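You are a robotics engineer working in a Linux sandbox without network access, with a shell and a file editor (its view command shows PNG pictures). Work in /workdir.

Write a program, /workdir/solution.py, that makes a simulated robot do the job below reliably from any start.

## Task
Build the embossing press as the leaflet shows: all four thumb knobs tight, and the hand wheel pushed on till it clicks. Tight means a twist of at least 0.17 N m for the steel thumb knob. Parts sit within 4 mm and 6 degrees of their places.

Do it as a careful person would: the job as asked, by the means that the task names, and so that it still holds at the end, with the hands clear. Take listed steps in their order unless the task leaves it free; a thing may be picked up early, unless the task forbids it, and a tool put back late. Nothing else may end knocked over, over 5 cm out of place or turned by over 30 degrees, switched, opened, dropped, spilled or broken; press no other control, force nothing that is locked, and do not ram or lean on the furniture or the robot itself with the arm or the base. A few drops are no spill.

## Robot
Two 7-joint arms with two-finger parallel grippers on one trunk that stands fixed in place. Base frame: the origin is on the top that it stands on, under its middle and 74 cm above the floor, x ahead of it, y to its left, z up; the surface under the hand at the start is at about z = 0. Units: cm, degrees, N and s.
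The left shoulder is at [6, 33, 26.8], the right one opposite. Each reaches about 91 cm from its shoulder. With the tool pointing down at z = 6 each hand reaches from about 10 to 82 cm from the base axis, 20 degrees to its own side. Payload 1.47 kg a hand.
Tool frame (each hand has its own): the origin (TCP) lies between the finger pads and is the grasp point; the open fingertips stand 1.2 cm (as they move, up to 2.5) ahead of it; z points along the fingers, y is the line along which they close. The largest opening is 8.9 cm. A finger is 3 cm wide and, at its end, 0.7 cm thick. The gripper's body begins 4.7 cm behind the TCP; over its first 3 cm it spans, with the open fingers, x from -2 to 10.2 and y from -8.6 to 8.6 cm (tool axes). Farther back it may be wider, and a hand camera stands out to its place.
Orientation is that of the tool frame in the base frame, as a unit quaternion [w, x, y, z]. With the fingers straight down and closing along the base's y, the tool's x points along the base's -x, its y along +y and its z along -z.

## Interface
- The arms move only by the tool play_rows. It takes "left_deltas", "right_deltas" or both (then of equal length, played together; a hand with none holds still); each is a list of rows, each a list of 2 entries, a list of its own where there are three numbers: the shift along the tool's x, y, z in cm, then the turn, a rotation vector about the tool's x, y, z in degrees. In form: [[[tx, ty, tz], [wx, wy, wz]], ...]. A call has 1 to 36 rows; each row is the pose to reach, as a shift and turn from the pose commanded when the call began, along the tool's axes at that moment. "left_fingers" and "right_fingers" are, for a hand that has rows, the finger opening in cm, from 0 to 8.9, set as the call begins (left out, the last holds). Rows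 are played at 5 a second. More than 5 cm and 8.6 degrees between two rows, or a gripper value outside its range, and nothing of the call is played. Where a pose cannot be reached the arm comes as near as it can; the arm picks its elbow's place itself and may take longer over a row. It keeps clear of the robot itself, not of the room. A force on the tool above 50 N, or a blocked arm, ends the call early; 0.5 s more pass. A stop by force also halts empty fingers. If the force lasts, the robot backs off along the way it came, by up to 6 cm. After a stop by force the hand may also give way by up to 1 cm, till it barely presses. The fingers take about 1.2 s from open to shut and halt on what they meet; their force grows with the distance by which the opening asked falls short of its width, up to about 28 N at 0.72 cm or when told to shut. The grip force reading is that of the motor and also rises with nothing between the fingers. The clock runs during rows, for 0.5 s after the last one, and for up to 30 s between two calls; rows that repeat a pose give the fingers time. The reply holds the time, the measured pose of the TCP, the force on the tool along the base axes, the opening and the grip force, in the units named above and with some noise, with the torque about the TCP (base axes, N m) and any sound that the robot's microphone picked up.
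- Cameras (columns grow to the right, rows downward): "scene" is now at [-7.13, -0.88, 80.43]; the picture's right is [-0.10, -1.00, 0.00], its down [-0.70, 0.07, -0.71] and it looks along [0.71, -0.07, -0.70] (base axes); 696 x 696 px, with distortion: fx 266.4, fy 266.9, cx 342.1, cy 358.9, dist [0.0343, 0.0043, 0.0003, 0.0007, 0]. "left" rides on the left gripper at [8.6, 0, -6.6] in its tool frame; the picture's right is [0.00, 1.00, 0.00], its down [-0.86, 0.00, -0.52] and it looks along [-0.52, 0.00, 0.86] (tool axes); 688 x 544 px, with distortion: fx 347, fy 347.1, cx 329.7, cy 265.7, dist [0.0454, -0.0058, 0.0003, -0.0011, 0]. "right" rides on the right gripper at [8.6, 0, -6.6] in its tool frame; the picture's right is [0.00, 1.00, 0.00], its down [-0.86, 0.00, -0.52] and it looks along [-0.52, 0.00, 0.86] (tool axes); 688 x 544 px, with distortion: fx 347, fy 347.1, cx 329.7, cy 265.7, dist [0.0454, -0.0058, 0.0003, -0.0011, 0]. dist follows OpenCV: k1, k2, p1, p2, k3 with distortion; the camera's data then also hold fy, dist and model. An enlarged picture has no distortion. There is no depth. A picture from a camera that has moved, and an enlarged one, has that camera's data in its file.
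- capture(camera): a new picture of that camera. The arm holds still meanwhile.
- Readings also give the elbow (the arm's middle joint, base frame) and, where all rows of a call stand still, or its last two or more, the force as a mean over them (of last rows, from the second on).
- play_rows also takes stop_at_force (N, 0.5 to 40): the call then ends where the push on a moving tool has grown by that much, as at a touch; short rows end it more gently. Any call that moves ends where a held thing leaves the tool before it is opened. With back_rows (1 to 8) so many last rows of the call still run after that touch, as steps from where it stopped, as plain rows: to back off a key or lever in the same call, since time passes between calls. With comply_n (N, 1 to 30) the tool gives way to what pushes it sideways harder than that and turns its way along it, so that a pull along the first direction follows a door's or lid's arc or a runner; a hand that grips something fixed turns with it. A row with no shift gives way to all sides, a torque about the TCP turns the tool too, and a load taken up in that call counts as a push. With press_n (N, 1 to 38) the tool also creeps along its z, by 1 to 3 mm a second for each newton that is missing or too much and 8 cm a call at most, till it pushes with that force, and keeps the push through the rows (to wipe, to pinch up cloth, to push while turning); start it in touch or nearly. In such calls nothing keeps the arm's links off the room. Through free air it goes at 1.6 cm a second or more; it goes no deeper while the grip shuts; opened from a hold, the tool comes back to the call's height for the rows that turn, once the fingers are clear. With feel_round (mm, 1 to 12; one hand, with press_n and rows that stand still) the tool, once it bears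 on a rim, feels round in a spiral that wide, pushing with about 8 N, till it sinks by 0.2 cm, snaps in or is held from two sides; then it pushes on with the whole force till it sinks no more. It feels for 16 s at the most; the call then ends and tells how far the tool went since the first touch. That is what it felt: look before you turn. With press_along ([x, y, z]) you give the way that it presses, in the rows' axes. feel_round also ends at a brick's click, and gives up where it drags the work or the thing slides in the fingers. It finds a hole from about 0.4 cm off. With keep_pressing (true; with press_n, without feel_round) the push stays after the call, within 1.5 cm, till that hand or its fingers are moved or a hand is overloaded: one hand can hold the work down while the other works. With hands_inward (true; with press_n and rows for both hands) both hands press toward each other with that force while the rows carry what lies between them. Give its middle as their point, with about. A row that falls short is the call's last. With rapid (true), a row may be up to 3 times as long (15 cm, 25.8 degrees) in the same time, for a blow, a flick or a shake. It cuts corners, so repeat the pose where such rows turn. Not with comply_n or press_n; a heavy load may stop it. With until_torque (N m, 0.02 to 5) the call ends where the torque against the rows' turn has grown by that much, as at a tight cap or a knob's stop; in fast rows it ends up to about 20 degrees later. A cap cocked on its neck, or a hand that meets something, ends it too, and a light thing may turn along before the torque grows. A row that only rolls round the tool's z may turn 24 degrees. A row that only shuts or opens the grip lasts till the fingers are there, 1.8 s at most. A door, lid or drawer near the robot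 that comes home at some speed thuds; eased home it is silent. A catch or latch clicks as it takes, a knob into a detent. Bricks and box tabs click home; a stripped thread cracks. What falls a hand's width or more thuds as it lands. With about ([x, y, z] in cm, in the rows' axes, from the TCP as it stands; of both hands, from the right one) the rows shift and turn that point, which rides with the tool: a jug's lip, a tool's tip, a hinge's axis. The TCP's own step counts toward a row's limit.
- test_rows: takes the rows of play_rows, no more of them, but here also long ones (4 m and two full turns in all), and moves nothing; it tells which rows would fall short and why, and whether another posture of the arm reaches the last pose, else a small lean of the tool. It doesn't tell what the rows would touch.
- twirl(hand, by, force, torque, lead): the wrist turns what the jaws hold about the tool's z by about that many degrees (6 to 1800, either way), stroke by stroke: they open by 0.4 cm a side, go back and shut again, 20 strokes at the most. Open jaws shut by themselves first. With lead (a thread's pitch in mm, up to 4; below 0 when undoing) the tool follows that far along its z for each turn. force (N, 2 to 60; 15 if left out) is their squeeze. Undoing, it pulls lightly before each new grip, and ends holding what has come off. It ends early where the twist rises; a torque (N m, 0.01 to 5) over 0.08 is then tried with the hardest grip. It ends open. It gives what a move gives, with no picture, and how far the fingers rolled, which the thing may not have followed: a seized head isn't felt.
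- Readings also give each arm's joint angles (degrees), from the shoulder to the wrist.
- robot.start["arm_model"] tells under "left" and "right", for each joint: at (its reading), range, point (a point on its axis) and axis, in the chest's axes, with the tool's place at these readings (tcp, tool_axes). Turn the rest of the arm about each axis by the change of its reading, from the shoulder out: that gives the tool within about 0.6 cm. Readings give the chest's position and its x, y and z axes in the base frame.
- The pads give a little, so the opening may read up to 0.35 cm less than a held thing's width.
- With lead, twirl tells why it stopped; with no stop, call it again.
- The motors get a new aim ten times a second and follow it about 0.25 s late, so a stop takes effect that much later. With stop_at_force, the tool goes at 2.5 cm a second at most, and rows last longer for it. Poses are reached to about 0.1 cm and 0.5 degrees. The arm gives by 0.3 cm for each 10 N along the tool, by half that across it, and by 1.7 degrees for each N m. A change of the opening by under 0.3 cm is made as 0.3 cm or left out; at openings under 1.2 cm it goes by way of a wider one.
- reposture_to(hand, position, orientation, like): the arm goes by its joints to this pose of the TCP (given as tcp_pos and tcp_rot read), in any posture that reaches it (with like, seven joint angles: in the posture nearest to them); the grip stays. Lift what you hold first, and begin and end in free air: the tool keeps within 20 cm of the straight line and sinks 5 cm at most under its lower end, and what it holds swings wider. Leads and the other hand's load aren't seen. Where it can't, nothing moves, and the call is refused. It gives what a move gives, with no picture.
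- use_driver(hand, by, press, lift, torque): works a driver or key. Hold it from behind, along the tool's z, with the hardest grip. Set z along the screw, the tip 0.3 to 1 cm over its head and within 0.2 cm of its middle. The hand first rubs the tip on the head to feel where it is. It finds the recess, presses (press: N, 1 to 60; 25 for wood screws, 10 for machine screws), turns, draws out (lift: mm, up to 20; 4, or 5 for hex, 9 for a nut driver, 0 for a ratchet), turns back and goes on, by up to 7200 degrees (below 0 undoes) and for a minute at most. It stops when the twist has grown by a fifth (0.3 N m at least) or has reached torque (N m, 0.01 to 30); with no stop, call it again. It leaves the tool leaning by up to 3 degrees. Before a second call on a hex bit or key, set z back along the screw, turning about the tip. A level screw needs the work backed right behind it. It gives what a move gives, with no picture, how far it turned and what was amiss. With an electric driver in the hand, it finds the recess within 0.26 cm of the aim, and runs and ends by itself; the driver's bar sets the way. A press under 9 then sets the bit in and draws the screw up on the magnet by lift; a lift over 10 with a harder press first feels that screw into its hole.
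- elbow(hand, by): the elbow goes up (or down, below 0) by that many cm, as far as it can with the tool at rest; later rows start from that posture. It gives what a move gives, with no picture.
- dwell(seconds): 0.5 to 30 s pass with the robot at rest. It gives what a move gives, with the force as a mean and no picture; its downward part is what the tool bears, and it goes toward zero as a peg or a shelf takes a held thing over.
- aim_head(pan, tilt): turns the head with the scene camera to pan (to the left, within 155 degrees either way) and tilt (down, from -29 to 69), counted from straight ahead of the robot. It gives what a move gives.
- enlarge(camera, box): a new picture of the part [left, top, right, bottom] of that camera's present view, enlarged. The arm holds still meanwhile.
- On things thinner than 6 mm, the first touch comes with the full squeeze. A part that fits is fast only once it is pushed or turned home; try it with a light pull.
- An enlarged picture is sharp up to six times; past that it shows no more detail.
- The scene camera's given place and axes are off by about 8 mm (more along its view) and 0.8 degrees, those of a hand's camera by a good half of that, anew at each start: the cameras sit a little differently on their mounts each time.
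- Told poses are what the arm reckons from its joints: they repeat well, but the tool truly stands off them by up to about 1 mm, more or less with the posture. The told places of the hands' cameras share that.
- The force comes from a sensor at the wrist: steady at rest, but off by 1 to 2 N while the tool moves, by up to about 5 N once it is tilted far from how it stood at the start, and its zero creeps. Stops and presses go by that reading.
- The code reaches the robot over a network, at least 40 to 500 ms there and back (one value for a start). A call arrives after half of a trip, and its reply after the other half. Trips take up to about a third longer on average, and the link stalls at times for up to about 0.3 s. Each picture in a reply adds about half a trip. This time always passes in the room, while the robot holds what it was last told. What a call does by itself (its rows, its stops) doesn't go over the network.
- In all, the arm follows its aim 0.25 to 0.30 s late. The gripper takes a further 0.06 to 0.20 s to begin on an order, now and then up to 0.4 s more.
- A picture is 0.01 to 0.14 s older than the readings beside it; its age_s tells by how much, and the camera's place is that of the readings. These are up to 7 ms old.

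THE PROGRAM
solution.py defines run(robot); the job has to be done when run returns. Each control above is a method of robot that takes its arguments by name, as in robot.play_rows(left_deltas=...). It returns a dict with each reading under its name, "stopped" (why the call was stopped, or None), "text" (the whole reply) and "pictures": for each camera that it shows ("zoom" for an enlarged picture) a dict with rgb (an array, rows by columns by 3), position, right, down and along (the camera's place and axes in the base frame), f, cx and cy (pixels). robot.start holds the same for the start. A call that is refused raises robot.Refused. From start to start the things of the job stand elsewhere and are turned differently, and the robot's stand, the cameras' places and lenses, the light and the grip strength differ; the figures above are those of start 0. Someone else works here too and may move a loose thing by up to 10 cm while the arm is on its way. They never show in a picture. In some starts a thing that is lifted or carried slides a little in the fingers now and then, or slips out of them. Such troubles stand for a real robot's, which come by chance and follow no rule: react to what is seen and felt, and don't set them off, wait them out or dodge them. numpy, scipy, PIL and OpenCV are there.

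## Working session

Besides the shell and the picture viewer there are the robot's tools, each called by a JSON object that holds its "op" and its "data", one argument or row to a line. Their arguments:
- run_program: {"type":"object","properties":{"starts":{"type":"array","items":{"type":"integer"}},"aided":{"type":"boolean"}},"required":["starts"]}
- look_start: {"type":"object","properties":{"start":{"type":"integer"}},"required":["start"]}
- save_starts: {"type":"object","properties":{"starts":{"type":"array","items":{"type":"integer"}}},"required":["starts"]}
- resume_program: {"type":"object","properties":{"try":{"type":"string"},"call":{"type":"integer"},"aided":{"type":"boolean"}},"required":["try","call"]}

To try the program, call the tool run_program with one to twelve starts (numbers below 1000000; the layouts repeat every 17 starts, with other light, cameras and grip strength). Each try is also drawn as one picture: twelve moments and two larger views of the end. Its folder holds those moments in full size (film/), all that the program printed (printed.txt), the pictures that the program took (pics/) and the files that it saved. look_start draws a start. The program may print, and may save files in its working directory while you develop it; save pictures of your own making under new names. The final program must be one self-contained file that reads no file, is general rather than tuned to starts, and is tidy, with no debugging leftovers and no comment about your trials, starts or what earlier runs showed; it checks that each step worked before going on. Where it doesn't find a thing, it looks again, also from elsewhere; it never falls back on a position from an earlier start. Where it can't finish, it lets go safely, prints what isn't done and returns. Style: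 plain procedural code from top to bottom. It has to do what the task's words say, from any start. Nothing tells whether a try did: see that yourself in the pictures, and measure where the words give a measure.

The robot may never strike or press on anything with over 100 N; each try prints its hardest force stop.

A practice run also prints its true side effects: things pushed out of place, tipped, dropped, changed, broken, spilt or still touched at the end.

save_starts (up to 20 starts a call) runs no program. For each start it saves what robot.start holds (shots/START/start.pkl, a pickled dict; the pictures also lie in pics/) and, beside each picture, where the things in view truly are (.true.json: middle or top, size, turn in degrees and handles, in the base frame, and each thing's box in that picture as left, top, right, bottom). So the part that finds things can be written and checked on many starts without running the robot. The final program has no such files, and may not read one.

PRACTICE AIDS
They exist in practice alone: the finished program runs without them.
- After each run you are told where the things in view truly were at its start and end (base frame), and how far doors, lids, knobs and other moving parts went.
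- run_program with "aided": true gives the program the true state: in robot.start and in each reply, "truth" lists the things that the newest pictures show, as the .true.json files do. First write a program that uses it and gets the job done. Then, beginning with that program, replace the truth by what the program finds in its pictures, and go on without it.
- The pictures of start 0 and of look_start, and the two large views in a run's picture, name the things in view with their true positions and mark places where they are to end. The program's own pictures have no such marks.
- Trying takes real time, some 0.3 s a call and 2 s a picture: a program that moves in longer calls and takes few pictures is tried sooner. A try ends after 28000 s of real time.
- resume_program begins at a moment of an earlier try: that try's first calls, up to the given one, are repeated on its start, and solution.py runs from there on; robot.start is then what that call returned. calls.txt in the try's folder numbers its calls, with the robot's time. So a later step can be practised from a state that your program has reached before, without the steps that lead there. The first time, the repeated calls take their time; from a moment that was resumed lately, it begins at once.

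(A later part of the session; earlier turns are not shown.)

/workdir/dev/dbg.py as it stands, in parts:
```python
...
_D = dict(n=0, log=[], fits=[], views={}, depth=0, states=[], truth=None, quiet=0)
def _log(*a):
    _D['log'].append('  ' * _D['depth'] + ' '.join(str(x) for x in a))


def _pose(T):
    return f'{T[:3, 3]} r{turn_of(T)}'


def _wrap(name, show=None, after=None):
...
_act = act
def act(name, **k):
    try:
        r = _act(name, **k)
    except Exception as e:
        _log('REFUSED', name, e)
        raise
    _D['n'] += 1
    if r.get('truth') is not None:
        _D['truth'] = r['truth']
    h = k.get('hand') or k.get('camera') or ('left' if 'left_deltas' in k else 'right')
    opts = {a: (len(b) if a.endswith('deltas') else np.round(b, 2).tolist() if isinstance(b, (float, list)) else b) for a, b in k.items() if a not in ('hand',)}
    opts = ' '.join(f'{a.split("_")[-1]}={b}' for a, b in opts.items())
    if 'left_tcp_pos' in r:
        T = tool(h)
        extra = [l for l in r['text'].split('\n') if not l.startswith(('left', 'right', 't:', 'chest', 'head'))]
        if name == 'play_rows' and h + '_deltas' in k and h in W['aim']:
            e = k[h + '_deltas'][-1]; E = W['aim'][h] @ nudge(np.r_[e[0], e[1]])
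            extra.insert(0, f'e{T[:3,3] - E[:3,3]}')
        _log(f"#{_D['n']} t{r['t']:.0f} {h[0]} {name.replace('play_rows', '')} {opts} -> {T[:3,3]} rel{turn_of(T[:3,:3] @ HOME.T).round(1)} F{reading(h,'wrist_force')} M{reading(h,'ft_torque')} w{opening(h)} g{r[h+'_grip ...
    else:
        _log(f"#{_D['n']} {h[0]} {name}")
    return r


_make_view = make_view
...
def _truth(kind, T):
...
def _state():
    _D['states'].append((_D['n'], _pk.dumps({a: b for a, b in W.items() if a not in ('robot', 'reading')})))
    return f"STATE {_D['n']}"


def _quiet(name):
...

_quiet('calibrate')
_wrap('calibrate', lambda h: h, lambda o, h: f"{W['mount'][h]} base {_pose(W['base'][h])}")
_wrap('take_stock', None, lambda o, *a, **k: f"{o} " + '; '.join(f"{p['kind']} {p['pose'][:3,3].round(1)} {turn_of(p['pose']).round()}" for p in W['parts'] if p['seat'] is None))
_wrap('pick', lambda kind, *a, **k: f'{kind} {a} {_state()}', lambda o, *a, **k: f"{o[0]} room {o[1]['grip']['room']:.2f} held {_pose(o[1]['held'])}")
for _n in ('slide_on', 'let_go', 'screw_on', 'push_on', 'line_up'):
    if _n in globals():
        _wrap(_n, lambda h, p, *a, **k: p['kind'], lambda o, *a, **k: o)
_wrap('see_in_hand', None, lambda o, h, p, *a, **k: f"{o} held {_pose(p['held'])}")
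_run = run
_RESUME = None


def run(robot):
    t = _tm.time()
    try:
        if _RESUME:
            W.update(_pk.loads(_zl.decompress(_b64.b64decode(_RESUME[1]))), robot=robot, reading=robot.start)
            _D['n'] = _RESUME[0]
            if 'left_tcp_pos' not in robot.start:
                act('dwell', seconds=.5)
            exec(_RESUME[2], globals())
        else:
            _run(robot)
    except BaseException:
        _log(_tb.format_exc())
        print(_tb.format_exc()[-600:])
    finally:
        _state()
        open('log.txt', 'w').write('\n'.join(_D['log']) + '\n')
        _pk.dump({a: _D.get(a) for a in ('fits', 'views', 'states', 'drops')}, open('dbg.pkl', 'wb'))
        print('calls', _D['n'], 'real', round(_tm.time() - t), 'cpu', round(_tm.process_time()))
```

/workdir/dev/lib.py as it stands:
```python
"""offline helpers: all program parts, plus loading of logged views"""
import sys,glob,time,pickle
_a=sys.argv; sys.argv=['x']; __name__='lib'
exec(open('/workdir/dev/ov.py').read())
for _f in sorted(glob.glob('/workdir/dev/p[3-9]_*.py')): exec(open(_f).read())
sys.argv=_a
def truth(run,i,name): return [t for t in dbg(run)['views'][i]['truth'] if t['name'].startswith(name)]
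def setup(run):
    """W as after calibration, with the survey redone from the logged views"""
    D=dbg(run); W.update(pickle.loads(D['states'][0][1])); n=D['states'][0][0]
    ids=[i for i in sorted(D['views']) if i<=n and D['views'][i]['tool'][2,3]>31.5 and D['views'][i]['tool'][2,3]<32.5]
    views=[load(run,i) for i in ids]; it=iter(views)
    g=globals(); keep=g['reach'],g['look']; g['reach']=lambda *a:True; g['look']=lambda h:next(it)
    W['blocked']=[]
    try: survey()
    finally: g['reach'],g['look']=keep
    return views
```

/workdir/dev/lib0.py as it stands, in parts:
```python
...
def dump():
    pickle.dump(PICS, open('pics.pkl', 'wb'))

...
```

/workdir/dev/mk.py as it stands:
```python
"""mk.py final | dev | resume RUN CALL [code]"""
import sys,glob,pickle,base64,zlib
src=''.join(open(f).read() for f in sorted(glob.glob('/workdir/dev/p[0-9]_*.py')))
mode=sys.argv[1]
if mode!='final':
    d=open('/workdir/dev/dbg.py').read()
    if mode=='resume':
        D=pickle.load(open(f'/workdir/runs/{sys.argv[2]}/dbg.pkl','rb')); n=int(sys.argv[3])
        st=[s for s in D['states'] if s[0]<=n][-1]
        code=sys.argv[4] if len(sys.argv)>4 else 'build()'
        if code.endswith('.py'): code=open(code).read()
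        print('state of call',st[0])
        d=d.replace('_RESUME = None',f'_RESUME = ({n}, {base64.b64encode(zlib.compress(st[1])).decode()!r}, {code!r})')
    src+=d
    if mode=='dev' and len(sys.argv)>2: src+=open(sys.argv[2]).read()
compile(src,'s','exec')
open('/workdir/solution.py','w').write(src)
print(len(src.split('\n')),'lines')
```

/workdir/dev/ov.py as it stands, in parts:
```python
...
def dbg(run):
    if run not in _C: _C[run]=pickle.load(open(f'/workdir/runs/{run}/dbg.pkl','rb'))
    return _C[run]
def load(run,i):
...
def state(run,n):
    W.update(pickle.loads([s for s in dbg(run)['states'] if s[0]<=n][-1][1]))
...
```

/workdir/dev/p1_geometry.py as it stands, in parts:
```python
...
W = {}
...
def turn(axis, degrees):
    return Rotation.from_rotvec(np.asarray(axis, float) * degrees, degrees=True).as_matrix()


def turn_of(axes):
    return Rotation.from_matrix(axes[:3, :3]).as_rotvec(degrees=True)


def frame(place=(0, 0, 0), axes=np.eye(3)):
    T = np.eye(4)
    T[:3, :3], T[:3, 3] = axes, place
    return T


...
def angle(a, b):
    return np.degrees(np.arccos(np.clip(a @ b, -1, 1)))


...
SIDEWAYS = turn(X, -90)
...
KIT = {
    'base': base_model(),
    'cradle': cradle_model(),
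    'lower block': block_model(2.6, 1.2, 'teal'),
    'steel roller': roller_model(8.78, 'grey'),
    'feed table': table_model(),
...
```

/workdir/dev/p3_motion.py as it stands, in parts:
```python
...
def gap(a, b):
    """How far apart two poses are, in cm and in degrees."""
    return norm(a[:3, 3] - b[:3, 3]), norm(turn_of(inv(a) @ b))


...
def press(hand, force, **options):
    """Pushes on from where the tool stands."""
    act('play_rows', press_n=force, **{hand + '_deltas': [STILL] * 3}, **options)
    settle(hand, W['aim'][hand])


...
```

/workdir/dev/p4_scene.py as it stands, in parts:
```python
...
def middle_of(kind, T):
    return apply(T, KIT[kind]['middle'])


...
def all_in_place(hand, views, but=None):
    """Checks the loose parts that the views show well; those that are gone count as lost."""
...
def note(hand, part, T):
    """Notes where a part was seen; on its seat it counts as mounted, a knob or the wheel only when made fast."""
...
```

```bash
cd /workdir/dev; nproc; cat > n2.py <<'E'
exec(open('/workdir/dev/lib.py').read())
import re
for run in sys.argv[1:]:
    vs=setup(run); _,b,h=W['board']
    print(run,len(vs),'middle',round(W['middle'],1),'board',(b[:3,3]-h-(0,W['middle'],0))[:2],(b[:3,3]+h-(0,W['middle'],0))[:2],sum(p['lost'] for p in W['parts']),flush=True)
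    if run[:3]!='015': continue
    log=open(f'/workdir/runs/{run}/log.txt').read(); sh={}
    for m in re.finditer(r'> pick ([a-z ]+) \(\((.*?)\),\).*?fit \[(\d+)\] [a-z ]+ share \S+ \[([^]]*)\]',log,re.S):
        kind,seat,i,pos=m[1],eval(m[2]),int(m[3]),np.array(m[4].split(),float)
        c=[p for p in W['parts'] if p['kind']==kind and p['seat'] is None]
        if not c: break
        part=min(c,key=lambda p:norm(p['pose'][:3,3]-pos)); v=load(run,i); out=[]
        f=fit
        def fit(vs,k,T,*a,**kw):
            o=f(vs,k,T,*a,**kw); out.append(f"{k[:7]} {o[1]:.2f}/{gap(o[0],T)[0]:.1f}"); return o
        ok=all_in_place(v['hand'],[v],part); fit=f
        print('  ',i,kind[:7],ok,' '.join(out))
        for p in W['parts']: p['lost']=False
        part['seat']=seat
E
python3 n2.py 015_start17 015_start22 015_start29 015_start30 016_start34 016_start35 016_start36 016_start38 016_start43 016_start46 2>&1 | cut -c1-200
```

```text
2
015_start17 2 middle 3.1 board [ 30.73 -40.97] [62.32 38.62] 0
   45 lower b True feed ta 0.77/0.0 pressur 0.95/0.1 tall bl 0.96/0.1
   67 lower b True feed ta 0.79/0.1 thumb k 0.86/0.1 thumb k 0.84/0.1 thumb k 0.78/0.1 pressur 0.81/0.0 tall bl 0.92/0.1
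   89 steel r True pressur 0.96/0.1 tall bl 0.95/0.1 rubber  0.83/0.1
   111 feed ta True tall bl 0.74/0.3
   133 feed ta True 
   153 tall bl True pressur 0.89/0.1 gear gu 0.92/0.1
   175 tall bl True hand wh 0.88/0.0 thumb k 0.77/0.1 pressur 0.84/0.1
   213 rubber  True 
   234 pressur True gear gu 0.77/0.2
   256 pressur True hand wh 0.85/0.0 thumb k 0.93/0.1 thumb k 0.92/0.0 thumb k 0.87/0.0
   278 bridge True thumb k 0.87/0.1 thumb k 0.89/0.1 thumb k 0.87/0.1
   298 thumb k True thumb k 0.93/0.0 thumb k 0.85/0.0
   325 thumb k True thumb k 0.90/0.0 thumb k 0.93/0.0
   353 thumb k True thumb k 0.92/0.0
   378 thumb k True 
   405 gear gu True 
   428 hand wh True 
015_start22 2 middle -6.7 board [ 30.72 -41.19] [62.36 38.48] 0
   44 lower b True pressur 0.97/0.1 tall bl 0.96/0.0
   67 lower b True feed ta 0.79/0.1 thumb k 0.98/0.1 thumb k 0.92/0.1 tall bl 0.96/0.0 thumb k 0.90/0.1 pressur 0.91/0.0
015_start29 2 middle 13.5 board [ 30.71 -41.27] [62.24 38.3 ] 0
   45 lower b True feed ta 0.78/0.1 pressur 0.95/0.1 tall bl 0.96/0.1
   68 lower b True feed ta 0.79/0.1 thumb k 0.89/0.1 pressur 0.95/0.1 tall bl 0.93/0.1 thumb k 0.85/0.1
   90 steel r True pressur 0.97/0.1 tall bl 0.95/0.1 rubber  0.83/0.2
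   112 feed ta True tall bl 0.77/0.4
   134 feed ta True 
   154 tall bl True gear gu 0.92/0.2 pressur 0.89/0.1
   176 tall bl True hand wh 0.88/0.1 pressur 0.91/0.0 thumb k 0.88/0.1 thumb k 0.87/0.1
   198 rubber  True 
   219 pressur True gear gu 0.87/0.2
   242 pressur True hand wh 0.85/0.1 thumb k 0.90/0.1 thumb k 0.89/0.0 thumb k 0.93/0.0
   263 bridge True thumb k 0.92/0.2 thumb k 0.96/0.2 thumb k 0.92/0.2
   283 thumb k True thumb k 0.96/0.1 thumb k 0.86/0.0
   308 thumb k True thumb k 0.93/0.1 thumb k 0.98/0.0
   336 thumb k True thumb k 0.98/0.0
   361 thumb k True 
   387 gear gu True 
   410 hand wh True 
015_start30 2 middle 3.3 board [ 30.88 -41.07] [62.43 38.56] 0
   43 lower b True pressur 0.97/0.1 tall bl 0.96/0.0
016_start34 2 middle 2.2 board [ 30.95 -40.13] [62.55 39.57] 0
016_start35 2 middle -7.1 board [ 30.67 -40.54] [62.28 38.92] 0
016_start36 2 middle 3.2 board [ 30.83 -40.82] [62.37 38.6 ] 0
016_start38 2 middle -7.0 board [ 30.69 -40.89] [62.25 38.74] 0
016_start43 2 middle 12.6 board [ 30.76 -40.32] [62.31 39.18] 0
016_start46 2 middle 13.2 board [ 30.73 -40.92] [62.29 38.68] 0
```

```bash
cd /workdir/dev; cat > n3.py <<'E'
exec(open('/workdir/dev/lib.py').read())
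def old(kind,T): return T@frame(axes=SIDEWAYS) if 'roller' in kind else T@frame(axes=turn(Z,15)) if KIT[kind]['repeat']==30 else T
for r in sys.argv[1:]:
    run='016_start'+r; setup(run); keep={k:W[k] for k in ('board','fences')}; cr=[p for p in W['parts'] if p['kind']=='cradle']; extra=[]; out=[]
    for d in dbg(run)['drops']:
        state(run,d['n']); W.update(keep); vs=[load(run,i) for i in d['views']]; h=vs[0]['hand']; kind=d['kind']
        W['parts']=[dict(kind=p['kind'],pose=old(p['kind'],p['pose']),seat=p['seat'],lost=False) for p in W['parts']]+cr+extra
        part=dict(kind=kind,pose=frame(d['place']),seat=None,lost=True); W['parts'].append(part)
        t=time.time(); all_in_place(h,vs); gone=[p['kind'] for p in W['parts'] if p['lost'] and p is not part]
        T,s=spot(h,vs,part,d['place'][:2])
        if s>.6:
            note(h,part,T); extra.append(part); part['fresh']=False
            out.append((r,d['n'],d['seat'],pickle.dumps({k:v for k,v in W.items() if k not in ('robot','reading')})))
        print(r,d['n'],kind,f'{s:.2f} tilt {angle(T[:3,2],Z):.0f} at {middle_of(kind,T)} seat {part["seat"]} gone {gone} {time.time()-t:.0f}s',flush=True)
    pickle.dump(out,open(f'/workdir/v/cases{r}.pkl','wb'))
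E
(OMP_NUM_THREADS=1 OPENBLAS_NUM_THREADS=1 python3 n3.py 34 35 38 > /workdir/v/n3a.txt 2>&1 &) ; (OMP_NUM_THREADS=1 OPENBLAS_NUM_THREADS=1 python3 n3.py 36 43 46 > /workdir/v/n3b.txt 2>&1 &)
python3 - <<'E'
s=open('dbg.py').read()
a=s.index("_quiet('calibrate')"); b=s.index("_run = run")
s=s[:a]+'''_quiet('calibrate')
_quiet('locate')
_wrap('calibrate', lambda h: h, lambda o, h: f"{W['mount'][h]} base {_pose(W['base'][h])}")
_wrap('survey', None, lambda o, *a, **k: '; '.join(f"{p['kind']} {p['pose'][:3,3].round(1)} {turn_of(p['pose']).round()} {'LOST' * p['lost']}" for p in W['parts']))
_wrap('attempt', lambda kind, seat: f'{kind} {seat} {_state()}')
_wrap('plan', None, lambda o, *a: f"{o[0]['kind']} mount={o[2]} {o[1]['hand']} w{o[1]['width']} wide {o[1]['wide']:.1f} tilt {angle((o[0]['pose'] @ inv(o[1]['held']))[:3, 2], -Z):.0f} held {_pose(o[1]['held'])} cpu {_tm.process_time():.0f}")
_wrap('find', lambda p: f"{p['kind']} {_state()}", lambda o, p: f"seat {p['seat']} {_pose(p['pose'])} tilt {angle(p['pose'][:3, 2], Z):.0f} {_truth(p['kind'], p['pose'])}")
_wrap('all_in_place', None, lambda o, *a, **k: f"{o} {[p['kind'] for p in W['parts'] if p['lost']]}")
_quiet('all_in_place')
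for _n in ('take', 'set_down', 'clear_hand', 'check_seat', 'start_thread', 'push_home', 'lower'):
    _wrap(_n, lambda h, p, *a, **k: p['kind'], lambda o, h, p, *a, **k: f"{o} lost {p['lost']} seat {p['seat']}")
_wrap('see_in_hand', None, lambda o, h, p, *a, **k: f"{o} held {_pose(p['held'])}")
_spot, _print = spot, print


def spot(hand, views, part, place):
    T, share = _spot(hand, views, part, place)
    _D['fits'].append(([v['id'] for v in views], part['kind'], T, share))
    _log(f"spot {[v['id'] for v in views]} {part['kind']} share {share:.2f} {_pose(T)} cpu {_tm.process_time():.0f}")
    return T, share


def print(*a):
    _log('PRINT', *a)
    _print(*a)


'''+s[b:]
s=s.replace("""    try:
        r = _act(name, **k)
    except Exception as e:
        _log('REFUSED', name, e)
        raise
""","""    miss = None
    try:
        r = _act(name, **k)
    except Miss as e:
        if 'slipped' not in str(e):
            _log('REFUSED', name, e)
            raise
        r, miss = W['reading'], e
""")
s=s.replace("""        _log(f"#{_D['n']} {h[0]} {name}")
    return r""","""        _log(f"#{_D['n']} {h[0]} {name}")
    if miss:
        raise miss
    return r""")
s=s.replace("        print('calls',","        _print('calls',")
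open('dbg.py','w').write(s)
E
cat > lg.sh <<'E'
#!/bin/bash
# lg.sh RUN : the log without the routine lines
grep -vE "capture$|> see_in|> plan|> all_in|< all_in_place True|> lower|< lower True|> take|< take True|> check_seat|> start_thread|< see_in_hand True|search " /workdir/runs/$1/log.txt | sed -E 's/ \|? ?hardest press[^|]*\| stops so far: [0-9]+//; s/ like=\[[^]]*\]//; s/ orientation=\[[^]]*\]//; s/ position=\[[^]]*\]//; s/ g[0-9.]+ / /; s/\[ +/[/g; s/ +\]/]/g; s/ +/ /g; s/ true yaw [^ ]*//; s/; the commanded pose is now the measured one//' | cut -c1-${2:-330}
E
cat > sm.sh <<'E'
#!/bin/bash
# sm.sh RUN... : what was out of the ordinary
for r in "$@"; do echo "== $r $(tail -1 /workdir/runs/$r/printed.txt) $(grep -o '^ *#[0-9]* t[0-9]*' /workdir/runs/$r/log.txt | tail -1)"
/workdir/dev/lg.sh $r 900 | grep -E "PRINT|REFUSED|Traceback|Error|> find|< find|spot |mount=False|False|lost True|heard|> clear_hand|> set_down|push_home|round=|fell short|blocked|above 50|left the tool" | grep -v "^ *< check_seat None lost False seat (" | sed -E 's/ rel\[[^]]*\]//; s/ M\[.*el\[[^]]*\]//; s/\| the (left|right) tool went since the first touch//; s/stopped in row [0-9]+ \((left|right) hand\)//' | cut -c1-${W:-190}; done
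E
chmod +x sm.sh; python3 mk.py dev
```

```text
1787 lines
```

{"op": "run_program", "data": {
  "starts": [22,26,30,46],
  "aided": true
}}

```text
start 22: the program ran to its end; ended at 1580 s after 508 calls; force stops 0; side effects: none; picture: runs/017_start22/film.png
truly, at the start (base frame, cm): lower bearing block middle [55.0, -26.5, 2.8], turned 90.0 degrees; tall bearing block middle [55.0, -32.5, 3.2], turned 90.0 degrees; pressure block middle [55.0, -38.5, 2.1], turned 90.0 degrees; feed table middle [57.0, -15.5, 3.7], turned 90.0 degrees; lower bearing block middle [55.0, 10.5, 2.8], turned 90.0 degrees; tall bearing block middle [55.0, 16.5, 3.2], turned 90.0 degrees; pressure block middle [55.0, 22.5, 2.1], turned 90.0 degrees; feed table middle [57.0, -0.5, 3.7], turned 90.0 degrees; steel roller middle [44.1, -35.2, 3.9], turned 180.0 degrees; rubber roller middle [37.1, -34.4, 3.9], turned 180.0 degrees; press bridge middle [36.0, 15.5, 3.2], turned 90.0 degrees; gear guard middle [55.0, -44.5, 5.5], turned 90.0 degrees; steel thumb knob middle [45.5, 8.5, 2.4], turned 90.0 degrees; steel thumb knob middle [45.5, 14.1, 2.4], turned 90.0 degrees; steel thumb knob middle [45.5, 19.7, 2.4], turned 90.0 degrees; steel thumb knob middle [45.5, 25.3, 2.4], turned 90.0 degrees
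truly, at the end (base frame, cm): lower bearing block middle [41.6, -14.7, 4.0], turned 90.0 degrees; tall bearing block middle [41.5, -14.7, 7.0], turned 90.0 degrees; pressure block middle [41.5, -14.6, 9.3], turned 90.0 degrees; feed table middle [46.1, -6.9, 4.9], turned 89.0 degrees; lower bearing block middle [41.6, 1.0, 4.0], turned 90.0 degrees; tall bearing block middle [41.6, 1.0, 7.0], turned 90.0 degrees; pressure block middle [41.4, 0.9, 9.3], turned 91.0 degrees; feed table middle [36.9, -6.9, 4.9], turned 90.0 degrees; steel roller middle [41.6, -7.4, 4.7], turned 180.0 degrees; press bridge middle [41.5, -6.9, 11.6], turned 90.0 degrees; gear guard middle [41.5, -17.2, 6.7], turned 90.0 degrees; steel thumb knob middle [38.9, -14.6, 11.5], turned 111.0 degrees; steel thumb knob middle [44.1, -14.6, 11.5], turned 120.0 degrees; steel thumb knob middle [38.9, 1.0, 11.5], turned 170.0 degrees; steel thumb knob middle [44.1, 1.0, 11.5], turned 164.0 degrees; hand wheel middle [41.6, 3.7, 8.1], turned 0.0 degrees
pressure block: the part slipped out of the fingers
The press is built.
calls 508 real 2890 cpu 68

start 26: the program ran to its end; ended at 821 s after 364 calls; force stops 0; side effects: none; picture: runs/017_start26/film.png
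truly, at the start (base frame, cm): lower bearing block middle [55.0, -6.5, 2.8], turned 90.0 degrees; tall bearing block middle [55.0, -12.5, 3.2], turned 90.0 degrees; pressure block middle [55.0, -18.5, 2.1], turned 90.0 degrees; feed table middle [57.0, 4.5, 3.7], turned 90.0 degrees; lower bearing block middle [55.0, 30.5, 2.8], turned 90.0 degrees; tall bearing block middle [55.0, 36.5, 3.2], turned 90.0 degrees; pressure block middle [55.0, 42.5, 2.1], turned 90.0 degrees; feed table middle [57.0, 19.5, 3.7], turned 90.0 degrees; steel roller middle [44.1, -15.2, 3.9], turned 180.0 degrees; rubber roller middle [37.1, -14.4, 3.9], turned 180.0 degrees; press bridge middle [36.0, 35.5, 3.2], turned 90.0 degrees; gear guard middle [55.0, -24.5, 5.5], turned 90.0 degrees; steel thumb knob middle [45.5, 28.5, 2.4], turned 90.0 degrees; steel thumb knob middle [45.5, 34.1, 2.4], turned 90.0 degrees; steel thumb knob middle [45.5, 39.7, 2.4], turned 90.0 degrees; steel thumb knob middle [45.5, 45.3, 2.4], turned 90.0 degrees
truly, at the end (base frame, cm): lower bearing block middle [41.5, 5.4, 4.0], turned 89.0 degrees; tall bearing block middle [55.0, -12.5, 3.2], turned 90.0 degrees; pressure block middle [55.0, -18.5, 2.1], turned 90.0 degrees; feed table middle [57.0, 4.5, 3.7], turned 90.0 degrees; lower bearing block middle [41.5, 21.0, 4.0], turned 90.0 degrees; tall bearing block middle [55.0, 36.5, 3.2], turned 90.0 degrees; pressure block middle [55.0, 42.5, 2.1], turned 90.0 degrees; feed table middle [57.0, 22.9, 3.5], turned 90.0 degrees; steel roller middle [41.5, 12.5, 4.7], turned 180.0 degrees; rubber roller middle [37.1, -14.4, 3.9], turned 180.0 degrees; press bridge middle [36.0, 35.5, 3.2], turned 90.0 degrees; gear guard middle [55.0, -24.5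, 5.5], turned 90.0 degrees; steel thumb knob middle [45.5, 28.5, 2.4], turned 90.0 degrees; steel thumb knob middle [45.5, 34.1, 2.4], turned 90.0 degrees; steel thumb knob middle [45.5, 39.7, 2.4], turned 90.0 degrees; steel thumb knob middle [45.5, 45.3, 2.4], turned 90.0 degrees
feed table: the part slipped out of the fingers
Stopped: the feed table does not go on. Not mounted: feed table, feed table, tall block, tall block, rubber roller, pressure block, pressure block, bridge, thumb knob, thumb knob, thumb knob, thumb knob, gear guard, hand wheel
calls 364 real 1112 cpu 194

start 30: the program ran to its end; ended at 1467 s after 475 calls; force stops 1, the hardest at 50 N; side effects: none; picture: runs/017_start30/film.png
truly, at the start (base frame, cm): lower bearing block middle [55.0, -16.5, 2.8], turned 90.0 degrees; tall bearing block middle [55.0, -22.5, 3.2], turned 90.0 degrees; pressure block middle [55.0, -28.5, 2.1], turned 90.0 degrees; feed table middle [57.0, -5.5, 3.7], turned 90.0 degrees; lower bearing block middle [55.0, 20.5, 2.8], turned 90.0 degrees; tall bearing block middle [55.0, 26.5, 3.2], turned 90.0 degrees; pressure block middle [55.0, 32.5, 2.1], turned 90.0 degrees; feed table middle [57.0, 9.5, 3.7], turned 90.0 degrees; steel roller middle [44.1, -25.2, 3.9], turned 180.0 degrees; rubber roller middle [37.1, -24.4, 3.9], turned 180.0 degrees; press bridge middle [36.0, 25.5, 3.2], turned 90.0 degrees; gear guard middle [55.0, -34.5, 5.5], turned 90.0 degrees; steel thumb knob middle [45.5, 18.5, 2.4], turned 90.0 degrees; steel thumb knob middle [45.5, 24.1, 2.4], turned 90.0 degrees; steel thumb knob middle [45.5, 29.7, 2.4], turned 90.0 degrees; steel thumb knob middle [45.5, 35.3, 2.4], turned 90.0 degrees
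truly, at the end (base frame, cm): lower bearing block middle [41.5, -4.6, 4.0], turned 90.0 degrees; tall bearing block middle [41.6, -4.5, 7.0], turned 90.0 degrees; pressure block middle [41.5, -4.5, 9.3], turned 90.0 degrees; feed table middle [46.1, 3.2, 4.9], turned 89.0 degrees; lower bearing block middle [41.6, 11.0, 4.0], turned 90.0 degrees; tall bearing block middle [41.6, 11.1, 7.0], turned 90.0 degrees; pressure block middle [41.6, 11.0, 9.3], turned 92.0 degrees; feed table middle [36.9, 3.2, 4.9], turned 90.0 degrees; steel roller middle [41.6, 3.9, 4.7], turned 0.0 degrees; press bridge middle [41.5, 3.2, 11.6], turned 90.0 degrees; gear guard middle [41.6, -7.2, 6.7], turned 90.0 degrees; steel thumb knob middle [38.9, -4.6, 11.5], turned 134.0 degrees; steel thumb knob middle [44.1, -4.6, 11.5], turned -179.0 degrees; steel thumb knob middle [38.9, 11.0, 11.5], turned -169.0 degrees; steel thumb knob middle [44.1, 11.0, 11.5], turned -174.0 degrees; hand wheel middle [41.6, 13.8, 8.1], turned 0.0 degrees
tall block: the part slipped out of the fingers
The press is built.
calls 475 real 2911 cpu 61

start 46: the program ran to its end; ended at 1206 s after 588 calls; force stops 0; side effects: none; picture: runs/017_start46/film.png
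truly, at the start (base frame, cm): lower bearing block middle [55.0, -6.5, 2.8], turned 90.0 degrees; tall bearing block middle [55.0, -12.5, 3.2], turned 90.0 degrees; pressure block middle [55.0, -18.5, 2.1], turned 90.0 degrees; feed table middle [57.0, 4.5, 3.7], turned 90.0 degrees; lower bearing block middle [55.0, 30.5, 2.8], turned 90.0 degrees; tall bearing block middle [55.0, 36.5, 3.2], turned 90.0 degrees; pressure block middle [55.0, 42.5, 2.1], turned 90.0 degrees; feed table middle [57.0, 19.5, 3.7], turned 90.0 degrees; steel roller middle [44.1, -15.2, 3.9], turned 180.0 degrees; rubber roller middle [37.1, -14.4, 3.9], turned 180.0 degrees; press bridge middle [36.0, 35.5, 3.2], turned 90.0 degrees; gear guard middle [55.0, -24.5, 5.5], turned 90.0 degrees; steel thumb knob middle [45.5, 28.5, 2.4], turned 90.0 degrees; steel thumb knob middle [45.5, 34.1, 2.4], turned 90.0 degrees; steel thumb knob middle [45.5, 39.7, 2.4], turned 90.0 degrees; steel thumb knob middle [45.5, 45.3, 2.4], turned 90.0 degrees
truly, at the end (base frame, cm): lower bearing block middle [41.5, 5.4, 4.0], turned 90.0 degrees; tall bearing block middle [41.5, 5.4, 7.0], turned 90.0 degrees; pressure block middle [41.5, 5.4, 9.3], turned 90.0 degrees; feed table middle [46.1, 13.2, 4.9], turned 90.0 degrees; lower bearing block middle [41.5, 21.0, 4.0], turned 90.0 degrees; tall bearing block middle [41.5, 21.1, 7.0], turned 90.0 degrees; pressure block middle [41.6, 21.0, 9.3], turned 90.0 degrees; feed table middle [36.9, 13.1, 4.9], turned 90.0 degrees; steel roller middle [41.5, 12.6, 4.7], turned 180.0 degrees; rubber roller middle [41.5, 13.2, 8.1], turned 180.0 degrees; press bridge middle [41.6, 13.1, 11.6], turned 90.0 degrees; gear guard middle [55.0, -24.5, 5.5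], turned 90.0 degrees; steel thumb knob middle [38.9, 5.4, 11.5], turned 128.0 degrees; steel thumb knob middle [47.6, 30.8, 2.4], turned -37.0 degrees; steel thumb knob middle [45.5, 39.7, 2.4], turned 90.0 degrees; steel thumb knob middle [45.5, 45.3, 2.4], turned 90.0 degrees
thumb knob: the part slipped out of the fingers
Stopped: the thumb knob does not go on. Not mounted: thumb knob, thumb knob, thumb knob, gear guard, hand wheel
calls 588 real 1970 cpu 84
```

```bash
cd /workdir; dev/sm.sh 017_start22 017_start30 017_start26 | cut -c1-200
```

```text
== 017_start22 calls 508 real 2890 cpu 68 #508 t1579
 #58 t146 r n=6 deltas=3 round=2 along=[-0.01, -0.0, 1.0] -> [41.41 -14.64 7.49] F[4. 6.2 2.1] e[-0.12 -0.1 -7.18] : [-0.17, -0.14, -0.05]
 #81 t194 l n=6 deltas=3 round=2 along=[-0.02, -0.0, 1.0] -> [41.39 1.09 7.4] F[-0.5 -0.2 0.4] e[0.06 0.06 -7.7] : [-0.07, 0.12, -7.7] | : it sank and bears again, or is held from two sides
 #168 t369 r n=6 deltas=3 round=2 along=[-0.0, -0.0, 1.0] -> [41.42 -14.61 9.68] F[0.6 0.8 0.7] e[-0.14 -0.07 -5.2] : [-0.18, -0.1, -0.03] | : it sank and bears again, or is held from two si
 #226 t478 r deltas=9 -> [54.64 -37.94 17.12] F[0.1 -0.5 -0.4] e[6.3 -11.32 -0.08] | : the held thing left the tool
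 PRINT pressure block: the part slipped out of the fingers
 > clear_hand pressure block
 < clear_hand None lost True seat None
> find pressure block STATE 228
 spot [231, 233, 235, 237, 239] pressure block share 0.82 [55.19 -38.53 1.58] r[1.08 -0.1 -0.44] cpu 49
< find seat None [55.19 -38.55 1.5] r[0. 0. -0.44] tilt 0 err[0.09 -0.05 0.] tilt 0
 #279 t585 l n=6 deltas=3 round=2 along=[0.03, 0.0, 1.0] -> [41.43 1.14 10.83] F[-0.8 0.5 0.3] e[-0.08 0.28 -3.37] : [-0.09, 0.16, -3.39] | : it sank and bears again, or is held from two sid
 < check_seat None lost True seat None
> find bridge STATE 303
 spot [307, 309, 311, 313, 315] bridge share 0.77 [41.58 -6.89 10.04] r[-0.35 -0.34 179.96] cpu 57
< find seat (0, 0, 7.2) [41.58 -6.89 10.04] r[-0.35 -0.34 179.96] tilt 0 err[0.08 0.01 0.14] tilt 0
 < start_thread None lost False seat None
 < check_seat None lost True seat None
> find thumb knob STATE 344
 spot [347, 349, 351, 353, 355] thumb knob share 0.82 [38.94 -14.64 10.78] r[-0.6 0.19 5.62] cpu 60
< find seat (-2.6, -7.8, 8) [38.94 -14.64 10.78] r[-0.6 0.19 5.62] tilt 1 err[0.05 -0.03 0.13] tilt 0
 #375 t906 l n=6 deltas=3 round=2 along=[0.0, -0.0, 1.0] -> [44.1 -14.67 14.42] F[-0.3 -0.7 0.4] e[-0.01 -0.13 -0.61] : [-0.15, -0.1, -0.71] | : it sank and bears again, or is held from two 
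 < start_thread None lost False seat None
 < start_thread None lost False seat None
 < check_seat None lost True seat None
> find thumb knob STATE 413
 spot [416, 418, 420, 422, 424] thumb knob share 0.81 [38.85 1.05 10.79] r[-0.14 0.19 64.94] cpu 64
< find seat (-2.6, 7.8, 8) [38.85 1.05 10.79] r[-0.14 0.19 64.94] tilt 0 err[-0.05 0.05 0.14] tilt 0
 < start_thread None lost False seat None
 < check_seat None lost True seat None
> find thumb knob STATE 451
 spot [454, 456, 458, 460, 462] thumb knob share 0.83 [44.06 1.06 10.8] r[0.2 -0.13 -121.98] cpu 67
< find seat (2.6, 7.8, 8) [44.06 1.06 10.8] r[0.2 -0.13 -121.98] tilt 0 err[-0.04 0.06 0.15] tilt 0
 #503 t1568 l n=38 deltas=3 n=4 -> [41.56 5.4 7.96] F[-5. 29.2 0.8] e[0.14 -0.4 -0.1] | heard: snap
PRINT The press is built.
== 017_start30 calls 475 real 2911 cpu 61 #475 t1467
 #60 t139 r n=6 deltas=3 round=2 along=[-0.01, 0.0, 1.0] -> [41.37 -4.7 7.39] F[-0.9 3.9 -0.1] e[-0.1 -0.11 -7.26] : [-0.11, -0.17, -0.06]
 #83 t198 l n=6 deltas=3 round=2 along=[-0.0, -0.0, 1.0] -> [41.53 11.03 7.42] F[-5.5 -0.9 7.6] e[-0.16 0.07 -7.26] : [-0.15, 0.08, -0.09]
 #184 t373 l deltas=7 -> [48.3 18.91 19.11] F[-0.2 -0.4 -0.2] e[-0.06 0.1 0.01] | heard: thud | : the held thing left the tool
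 PRINT tall block: the part slipped out of the fingers
 > clear_hand tall block
 < clear_hand None lost True seat None
> find tall block STATE 186
 spot [189, 191, 193, 195, 197] tall block share 0.92 [50.12 21.24 1.56] r[0.08 -0.23 0.67] cpu 47
< find seat None [50.11 21.23 1.5] r[0. 0. 0.67] tilt 0 err[0.11 0.03 -0.] tilt 0
 #214 t447 l n=6 deltas=3 round=2 along=[-0.0, 0.0, 1.0] -> [41.65 10.96 9.7] F[-0.2 -0.1 -1.2] e[-0.01 -0.02 -5.18] : [-0.03, 0.04, -0.01] | stops so far: 1, the hardest at 50 N | : the for
 #258 t525 r n=6 deltas=3 round=2 along=[0.0, 0.0, 1.0] -> [41.46 -4.65 10.78] F[-0.2 0.2 0.1] e[-0.04 -0.13 -3.44] : [-0.13, -0.2, -3.44] | stops so far: 1, the hardest at 50 N | : it sank 
 #281 t580 l n=6 deltas=3 round=2 along=[-0.0, 0.0, 1.0] -> [41.63 11.07 10.78] F[-10.3 3.4 7.2] e[0.04 0.12 -1.87] : [0.01, 0.07, -0.04] | stops so far: 1, the hardest at 50 N
 < start_thread None lost False seat None
 < start_thread None lost False seat None
 < check_seat None lost True seat None
> find thumb knob STATE 362
 spot [366, 368, 370, 372, 374] thumb knob share 0.79 [44.07 -4.6 10.81] r[0.04 -0.84 -74.15] cpu 57
< find seat (2.6, -7.8, 8) [44.07 -4.6 10.81] r[0.04 -0.84 -74.15] tilt 1 err[-0.04 0.01 0.16] tilt 0
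 #393 t1051 l n=6 deltas=3 round=2 along=[0.0, -0.0, 1.0] -> [38.93 11.01 14.45] F[0.5 -0.3 -0.1] e[-0.05 -0.04 -0.61] : [-0.02, 0.01, -0.01] | stops so far: 1, the hardest at 50 N | : it sa
 < start_thread None lost False seat None
 < start_thread None lost False seat None
 #470 t1457 l n=38 deltas=3 n=4 -> [41.66 15.03 8.04] F[-2.2 23.9 0.2] e[0.09 -0.84 -0.05] | heard: snap | stops so far: 1, the hardest at 50 N
PRINT The press is built.
== 017_start26 calls 364 real 1112 cpu 194 #364 t821
 #80 t169 l n=6 deltas=3 round=2 along=[-0.0, 0.0, 1.0] -> [41.23 21.01 7.41] F[9. -2.8 1.5] e[-0.24 0.05 -7.28] : [-0.21, 0.08, -0.07]
 #116 t229 l deltas=8 -> [51.95 17.97 19.64] F[-0.6 0. -0.6] e[5.05 1.64 0.08] | heard: thud | : the held thing left the tool
 PRINT feed table: the part slipped out of the fingers
 > clear_hand feed table
 < clear_hand None lost True seat None
> find feed table STATE 118
 spot [121, 123, 125, 127, 129] feed table share 0.67 [57.5 19.69 2.51] r[-0.12 60.08 -0.05] cpu 60
< find seat None [57.5 19.69 2.39] r[-0.12 60.08 -0.05] tilt 60 err[-0.09 -0.01 -0.01] tilt 60
 < plan feed table mount=False left w8 wide 8.9 tilt 10 held [-0.03 -0. 1.35] r[147.37 0. 103.35] cpu 70
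 > set_down feed table
 < set_down None lost True seat None
> find feed table STATE 144
 spot [147, 149, 151, 153, 155] feed table share 0.81 [54.93 22.87 2.57] r[0. 60.14 0.01] cpu 75
< find seat None [54.93 22.87 2.39] r[0. 60.14 0.01] tilt 60 err[-0.16 -0.03 -0.02] tilt 60
 < plan feed table mount=False left w8 wide 8.9 tilt 10 held [-0.03 -0. 1.35] r[147.32 0. 103.42] cpu 84
 > set_down feed table
 < set_down None lost True seat None
> find feed table STATE 170
 spot [173, 175, 177, 179, 181] feed table share 0.79 [54.99 22.86 2.54] r[0.19 60.19 0.12] cpu 90
< find seat None [54.99 22.86 2.41] r[0.19 60.19 0.12] tilt 60 err[-0.2 -0.04 0.] tilt 60
 < plan feed table mount=False left w8 wide 8.9 tilt 10 held [-0.03 0. 1.35] r[147.28 -0. 103.49] cpu 99
 > set_down feed table
 < set_down None lost True seat None
> find feed table STATE 196
 spot [199, 201, 203, 205, 207] feed table share 0.78 [54.93 22.89 2.58] r[-90. 0.04 -155.73] cpu 104
< find seat None [54.93 22.89 2.39] r[-90. 0.04 -155.73] tilt 60 err[-0.17 -0. -0.01] tilt 60
 < plan feed table mount=False left w8 wide 8.9 tilt 10 held [-0.03 0. 1.35] r[0. 109.95 0.] cpu 113
 > set_down feed table
 < set_down None lost True seat None
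> find feed table STATE 222
 spot [225, 227, 229, 231, 233] feed table share 0.75 [54.96 22.87 2.57] r[89.52 -0.01 156.12] cpu 119
< find seat None [54.96 22.87 2.36] r[89.52 -0.01 156.12] tilt 60 err[-0.14 -0.03 -0.02] tilt 60
 < plan feed table mount=False left w8 wide 8.9 tilt 10 held [-0.03 -0. 1.36] r[0. 110.34 0.] cpu 128
 > set_down feed table
 < set_down None lost True seat None
> find feed table STATE 248
 spot [251, 253, 255, 257, 259] feed table share 0.74 [55.02 22.86 2.57] r[-0.14 59.83 0.36] cpu 134
< find seat None [55.02 22.86 2.37] r[-0.14 59.83 0.36] tilt 60 err[-0.18 -0.03 -0.03] tilt 60
 < plan feed table mount=False left w8 wide 8.9 tilt 10 held [-0.03 0. 1.36] r[-147.6 0. -103.03] cpu 143
 > set_down feed table
 < set_down None lost True seat None
> find feed table STATE 274
 spot [277, 279, 281, 283, 285] feed table share 0.82 [54.96 22.87 2.56] r[89.9 -0.32 155.7] cpu 149
< find seat None [54.96 22.87 2.38] r[89.9 -0.32 155.7] tilt 60 err[-0.13 -0.04 -0.02] tilt 60
 < plan feed table mount=False left w8 wide 8.9 tilt 10 held [-0.03 0. 1.35] r[0. 110. 0.] cpu 158
 > set_down feed table
 < set_down None lost True seat None
> find feed table STATE 300
 spot [303, 305, 307, 309, 311] feed table share 0.75 [54.87 22.87 2.59] r[-0.2 59.76 0.28] cpu 164
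< find seat None [54.87 22.87 2.37] r[-0.2 59.76 0.28] tilt 60 err[-0.13 -0.02 -0.03] tilt 60
 < plan feed table mount=False left w8 wide 8.9 tilt 10 held [-0.03 0. 1.36] r[-147.66 0. -102.94] cpu 173
 > set_down feed table
 < set_down None lost True seat None
> find feed table STATE 326
 spot [329, 331, 333, 335, 337] feed table share 0.72 [54.97 22.85 2.55] r[-0.05 59.55 0.01] cpu 179
< find seat None [54.97 22.85 2.36] r[-0.05 59.55 0.01] tilt 60 err[-0.14 -0.05 -0.02] tilt 60
 < plan feed table mount=False left w8 wide 8.9 tilt 10 held [-0.02 0. 1.36] r[-147.85 0. -102.67] cpu 188
 > set_down feed table
 < set_down None lost True seat None
> find feed table STATE 352
 spot [355, 357, 359, 361, 363] feed table share 0.73 [54.94 22.86 2.57] r[0.03 59.57 0.14] cpu 194
< find seat None [54.94 22.86 2.37] r[0.03 59.57 0.14] tilt 60 err[-0.17 -0.04 -0.02] tilt 60
PRINT Stopped: the feed table does not go on. Not mounted: feed table, feed table, tall block, tall block, rubber roller, pressure block, pressure block, bridge, thumb knob, thumb knob, thum
```

```bash
cd /workdir; cat v/n3a.txt v/n3b.txt | cut -c1-120 | awk '{print}' | grep -v "gone \[\] .s$" | head -70
```

```text
34 74 lower block 0.83 tilt 89 at [41.62 16.61  3.21] seat None gone [] 13s
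34 120 feed table 0.86 tilt 41 at [49.55  7.93  4.47] seat None gone [] 21s
34 143 feed table 0.81 tilt 60 at [55.26 -0.25  3.98] seat None gone [] 21s
34 165 tall block 0.93 tilt 21 at [ 49.45 -16.29   4.59] seat None gone [] 28s
34 188 tall block 0.89 tilt 1 at [52.37 23.53  3.44] seat None gone [] 29s
34 211 rubber roller 0.80 tilt 75 at [ 39.89 -14.14   5.38] seat None gone [] 37s
34 256 pressure block 0.80 tilt 27 at [46.77 17.04  3.87] seat None gone [] 13s
34 278 bridge 0.81 tilt 47 at [39.09 15.58  8.68] seat None gone ['lower block', 'pressure block'] 19s
34 415 gear guard 0.96 tilt 64 at [ 41.03 -17.52   6.88] seat None gone ['lower block', 'tall block', 'pressure block'] 
34 437 hand wheel 0.81 tilt 40 at [47.2  21.69  4.7 ] seat None gone ['lower block', 'tall block', 'pressure block'] 18s
35 159 tall block 0.82 tilt 90 at [ 52.83 -33.34   2.67] seat None gone [] 14s
35 205 rubber roller 0.82 tilt 92 at [ 40.53 -12.77   7.54] seat None gone [] 14s
35 227 pressure block 0.89 tilt 19 at [ 46.21 -34.47   3.35] seat None gone [] 13s
35 250 pressure block 0.77 tilt 0 at [42.06  4.79  2.19] seat None gone [] 12s
35 272 bridge 0.80 tilt 20 at [41.16 -0.64 12.58] seat None gone [] 20s
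35 397 gear guard 0.84 tilt 0 at [ 51.5  -37.72   6.07] seat None gone [] 16s
35 419 hand wheel 0.76 tilt 159 at [55.22 34.26  2.1 ] seat None gone [] 35s
38 145 feed table 0.81 tilt 60 at [53.01 -9.55  3.98] seat None gone [] 16s
38 167 tall block 0.92 tilt 180 at [ 42.69 -24.57   3.21] seat None gone [] 15s
38 189 tall block 0.81 tilt 89 at [43.66  6.89  2.74] seat None gone ['thumb knob'] 24s
38 211 rubber roller 0.56 tilt 91 at [ 29.14 -10.23  -0.02] seat None gone [] 37s
38 233 pressure block 0.93 tilt 1 at [ 49.4  -28.12   2.2 ] seat None gone [] 13s
38 256 pressure block 0.87 tilt 1 at [53.34  9.92  2.25] seat None gone [] 15s
38 278 bridge 0.76 tilt 46 at [38.7   5.78  8.6 ] seat None gone [] 20s
38 363 gear guard 0.80 tilt 90 at [ 57.31 -35.14   4.22] seat None gone [] 22s
38 385 hand wheel 0.00 tilt 86 at [41.03  4.88  8.59] seat None gone ['thumb knob', 'thumb knob'] 31s
36 73 lower block 0.79 tilt 91 at [40.26 16.94  3.42] seat None gone [] 13s
36 96 steel roller 0.77 tilt 104 at [42.36 -0.32  6.04] seat None gone [] 17s
36 119 feed table 0.81 tilt 52 at [37.8   2.83  5.37] seat None gone [] 20s
36 140 feed table 0.77 tilt 74 at [52.89  2.04  4.26] seat None gone [] 34s
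36 177 tall block 0.87 tilt 41 at [40.88 15.19  3.68] seat None gone ['lower block'] 28s
36 199 rubber roller 0.75 tilt 87 at [ 41.07 -17.62   3.53] seat None gone ['lower block'] 39s
36 221 pressure block 0.76 tilt 3 at [ 47.34 -14.5    2.16] seat None gone ['tall block', 'lower block'] 12s
36 244 pressure block 0.87 tilt 16 at [49.5  23.58  3.23] seat None gone ['lower block'] 13s
36 266 bridge 0.79 tilt 17 at [41.21  5.67 11.44] seat None gone ['lower block', 'steel roller', 'feed table', 'tall blo
36 289 thumb knob 0.56 tilt 56 at [25.17 -6.38  3.25] seat None gone ['lower block', 'steel roller', 'feed table', 'tall
36 351 gear guard 0.89 tilt 90 at [ 52.18 -30.56   2.77] seat None gone ['tall block', 'lower block', 'steel roller', 'f
36 373 hand wheel 0.89 tilt 0 at [51.73 34.48  3.26] seat None gone ['thumb knob', 'lower block', 'steel roller', 'feed 
43 323 thumb knob 0.57 tilt 61 at [27.88 12.85  0.96] seat None gone [] 26s
43 347 thumb knob 0.78 tilt 0 at [44.71 18.35 11.72] seat None gone [] 14s
43 369 thumb knob 0.66 tilt 1 at [43.27 35.94  1.84] seat None gone [] 28s
43 393 thumb knob 0.82 tilt 179 at [42.18 30.37  2.35] seat None gone [] 16s
43 416 gear guard 0.77 tilt 90 at [ 57.55 -15.18   4.22] seat None gone [] 14s
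43 438 hand wheel 0.92 tilt 180 at [47.84 27.14  2.77] seat None gone [] 21s
46 53 lower block 0.91 tilt 0 at [55.12 -5.63  2.9 ] seat None gone [] 14s
46 76 lower block 0.80 tilt 90 at [48.86 24.68  2.67] seat None gone [] 22s
46 99 steel roller 0.47 tilt 92 at [29.07 -6.16  2.09] seat None gone ['feed table'] 35s
46 122 feed table 0.72 tilt 60 at [53.12 17.43  3.86] seat None gone ['feed table'] 16s
46 146 feed table 0.82 tilt 44 at [53.9   8.59  5.47] seat None gone [] 17s
46 167 tall block 0.81 tilt 91 at [39.31 -2.84  2.65] seat None gone [] 15s
46 189 tall block 0.94 tilt 0 at [48.62 31.21  3.4 ] seat None gone [] 22s
46 212 rubber roller 0.72 tilt 96 at [41.3   0.02  4.95] seat None gone [] 15s
46 234 pressure block 0.90 tilt 1 at [ 50.66 -10.8    2.21] seat None gone [] 14s
46 257 pressure block 0.80 tilt 1 at [48.33 36.36  2.21] seat None gone [] 12s
46 279 bridge 0.81 tilt 50 at [39.3  25.16  8.93] seat None gone [] 18s
46 442 gear guard 0.94 tilt 90 at [ 54.43 -13.07   3.59] seat None gone [] 14s
46 464 hand wheel 0.91 tilt 1 at [51.79 42.29  3.23] seat None gone [] 18s
```

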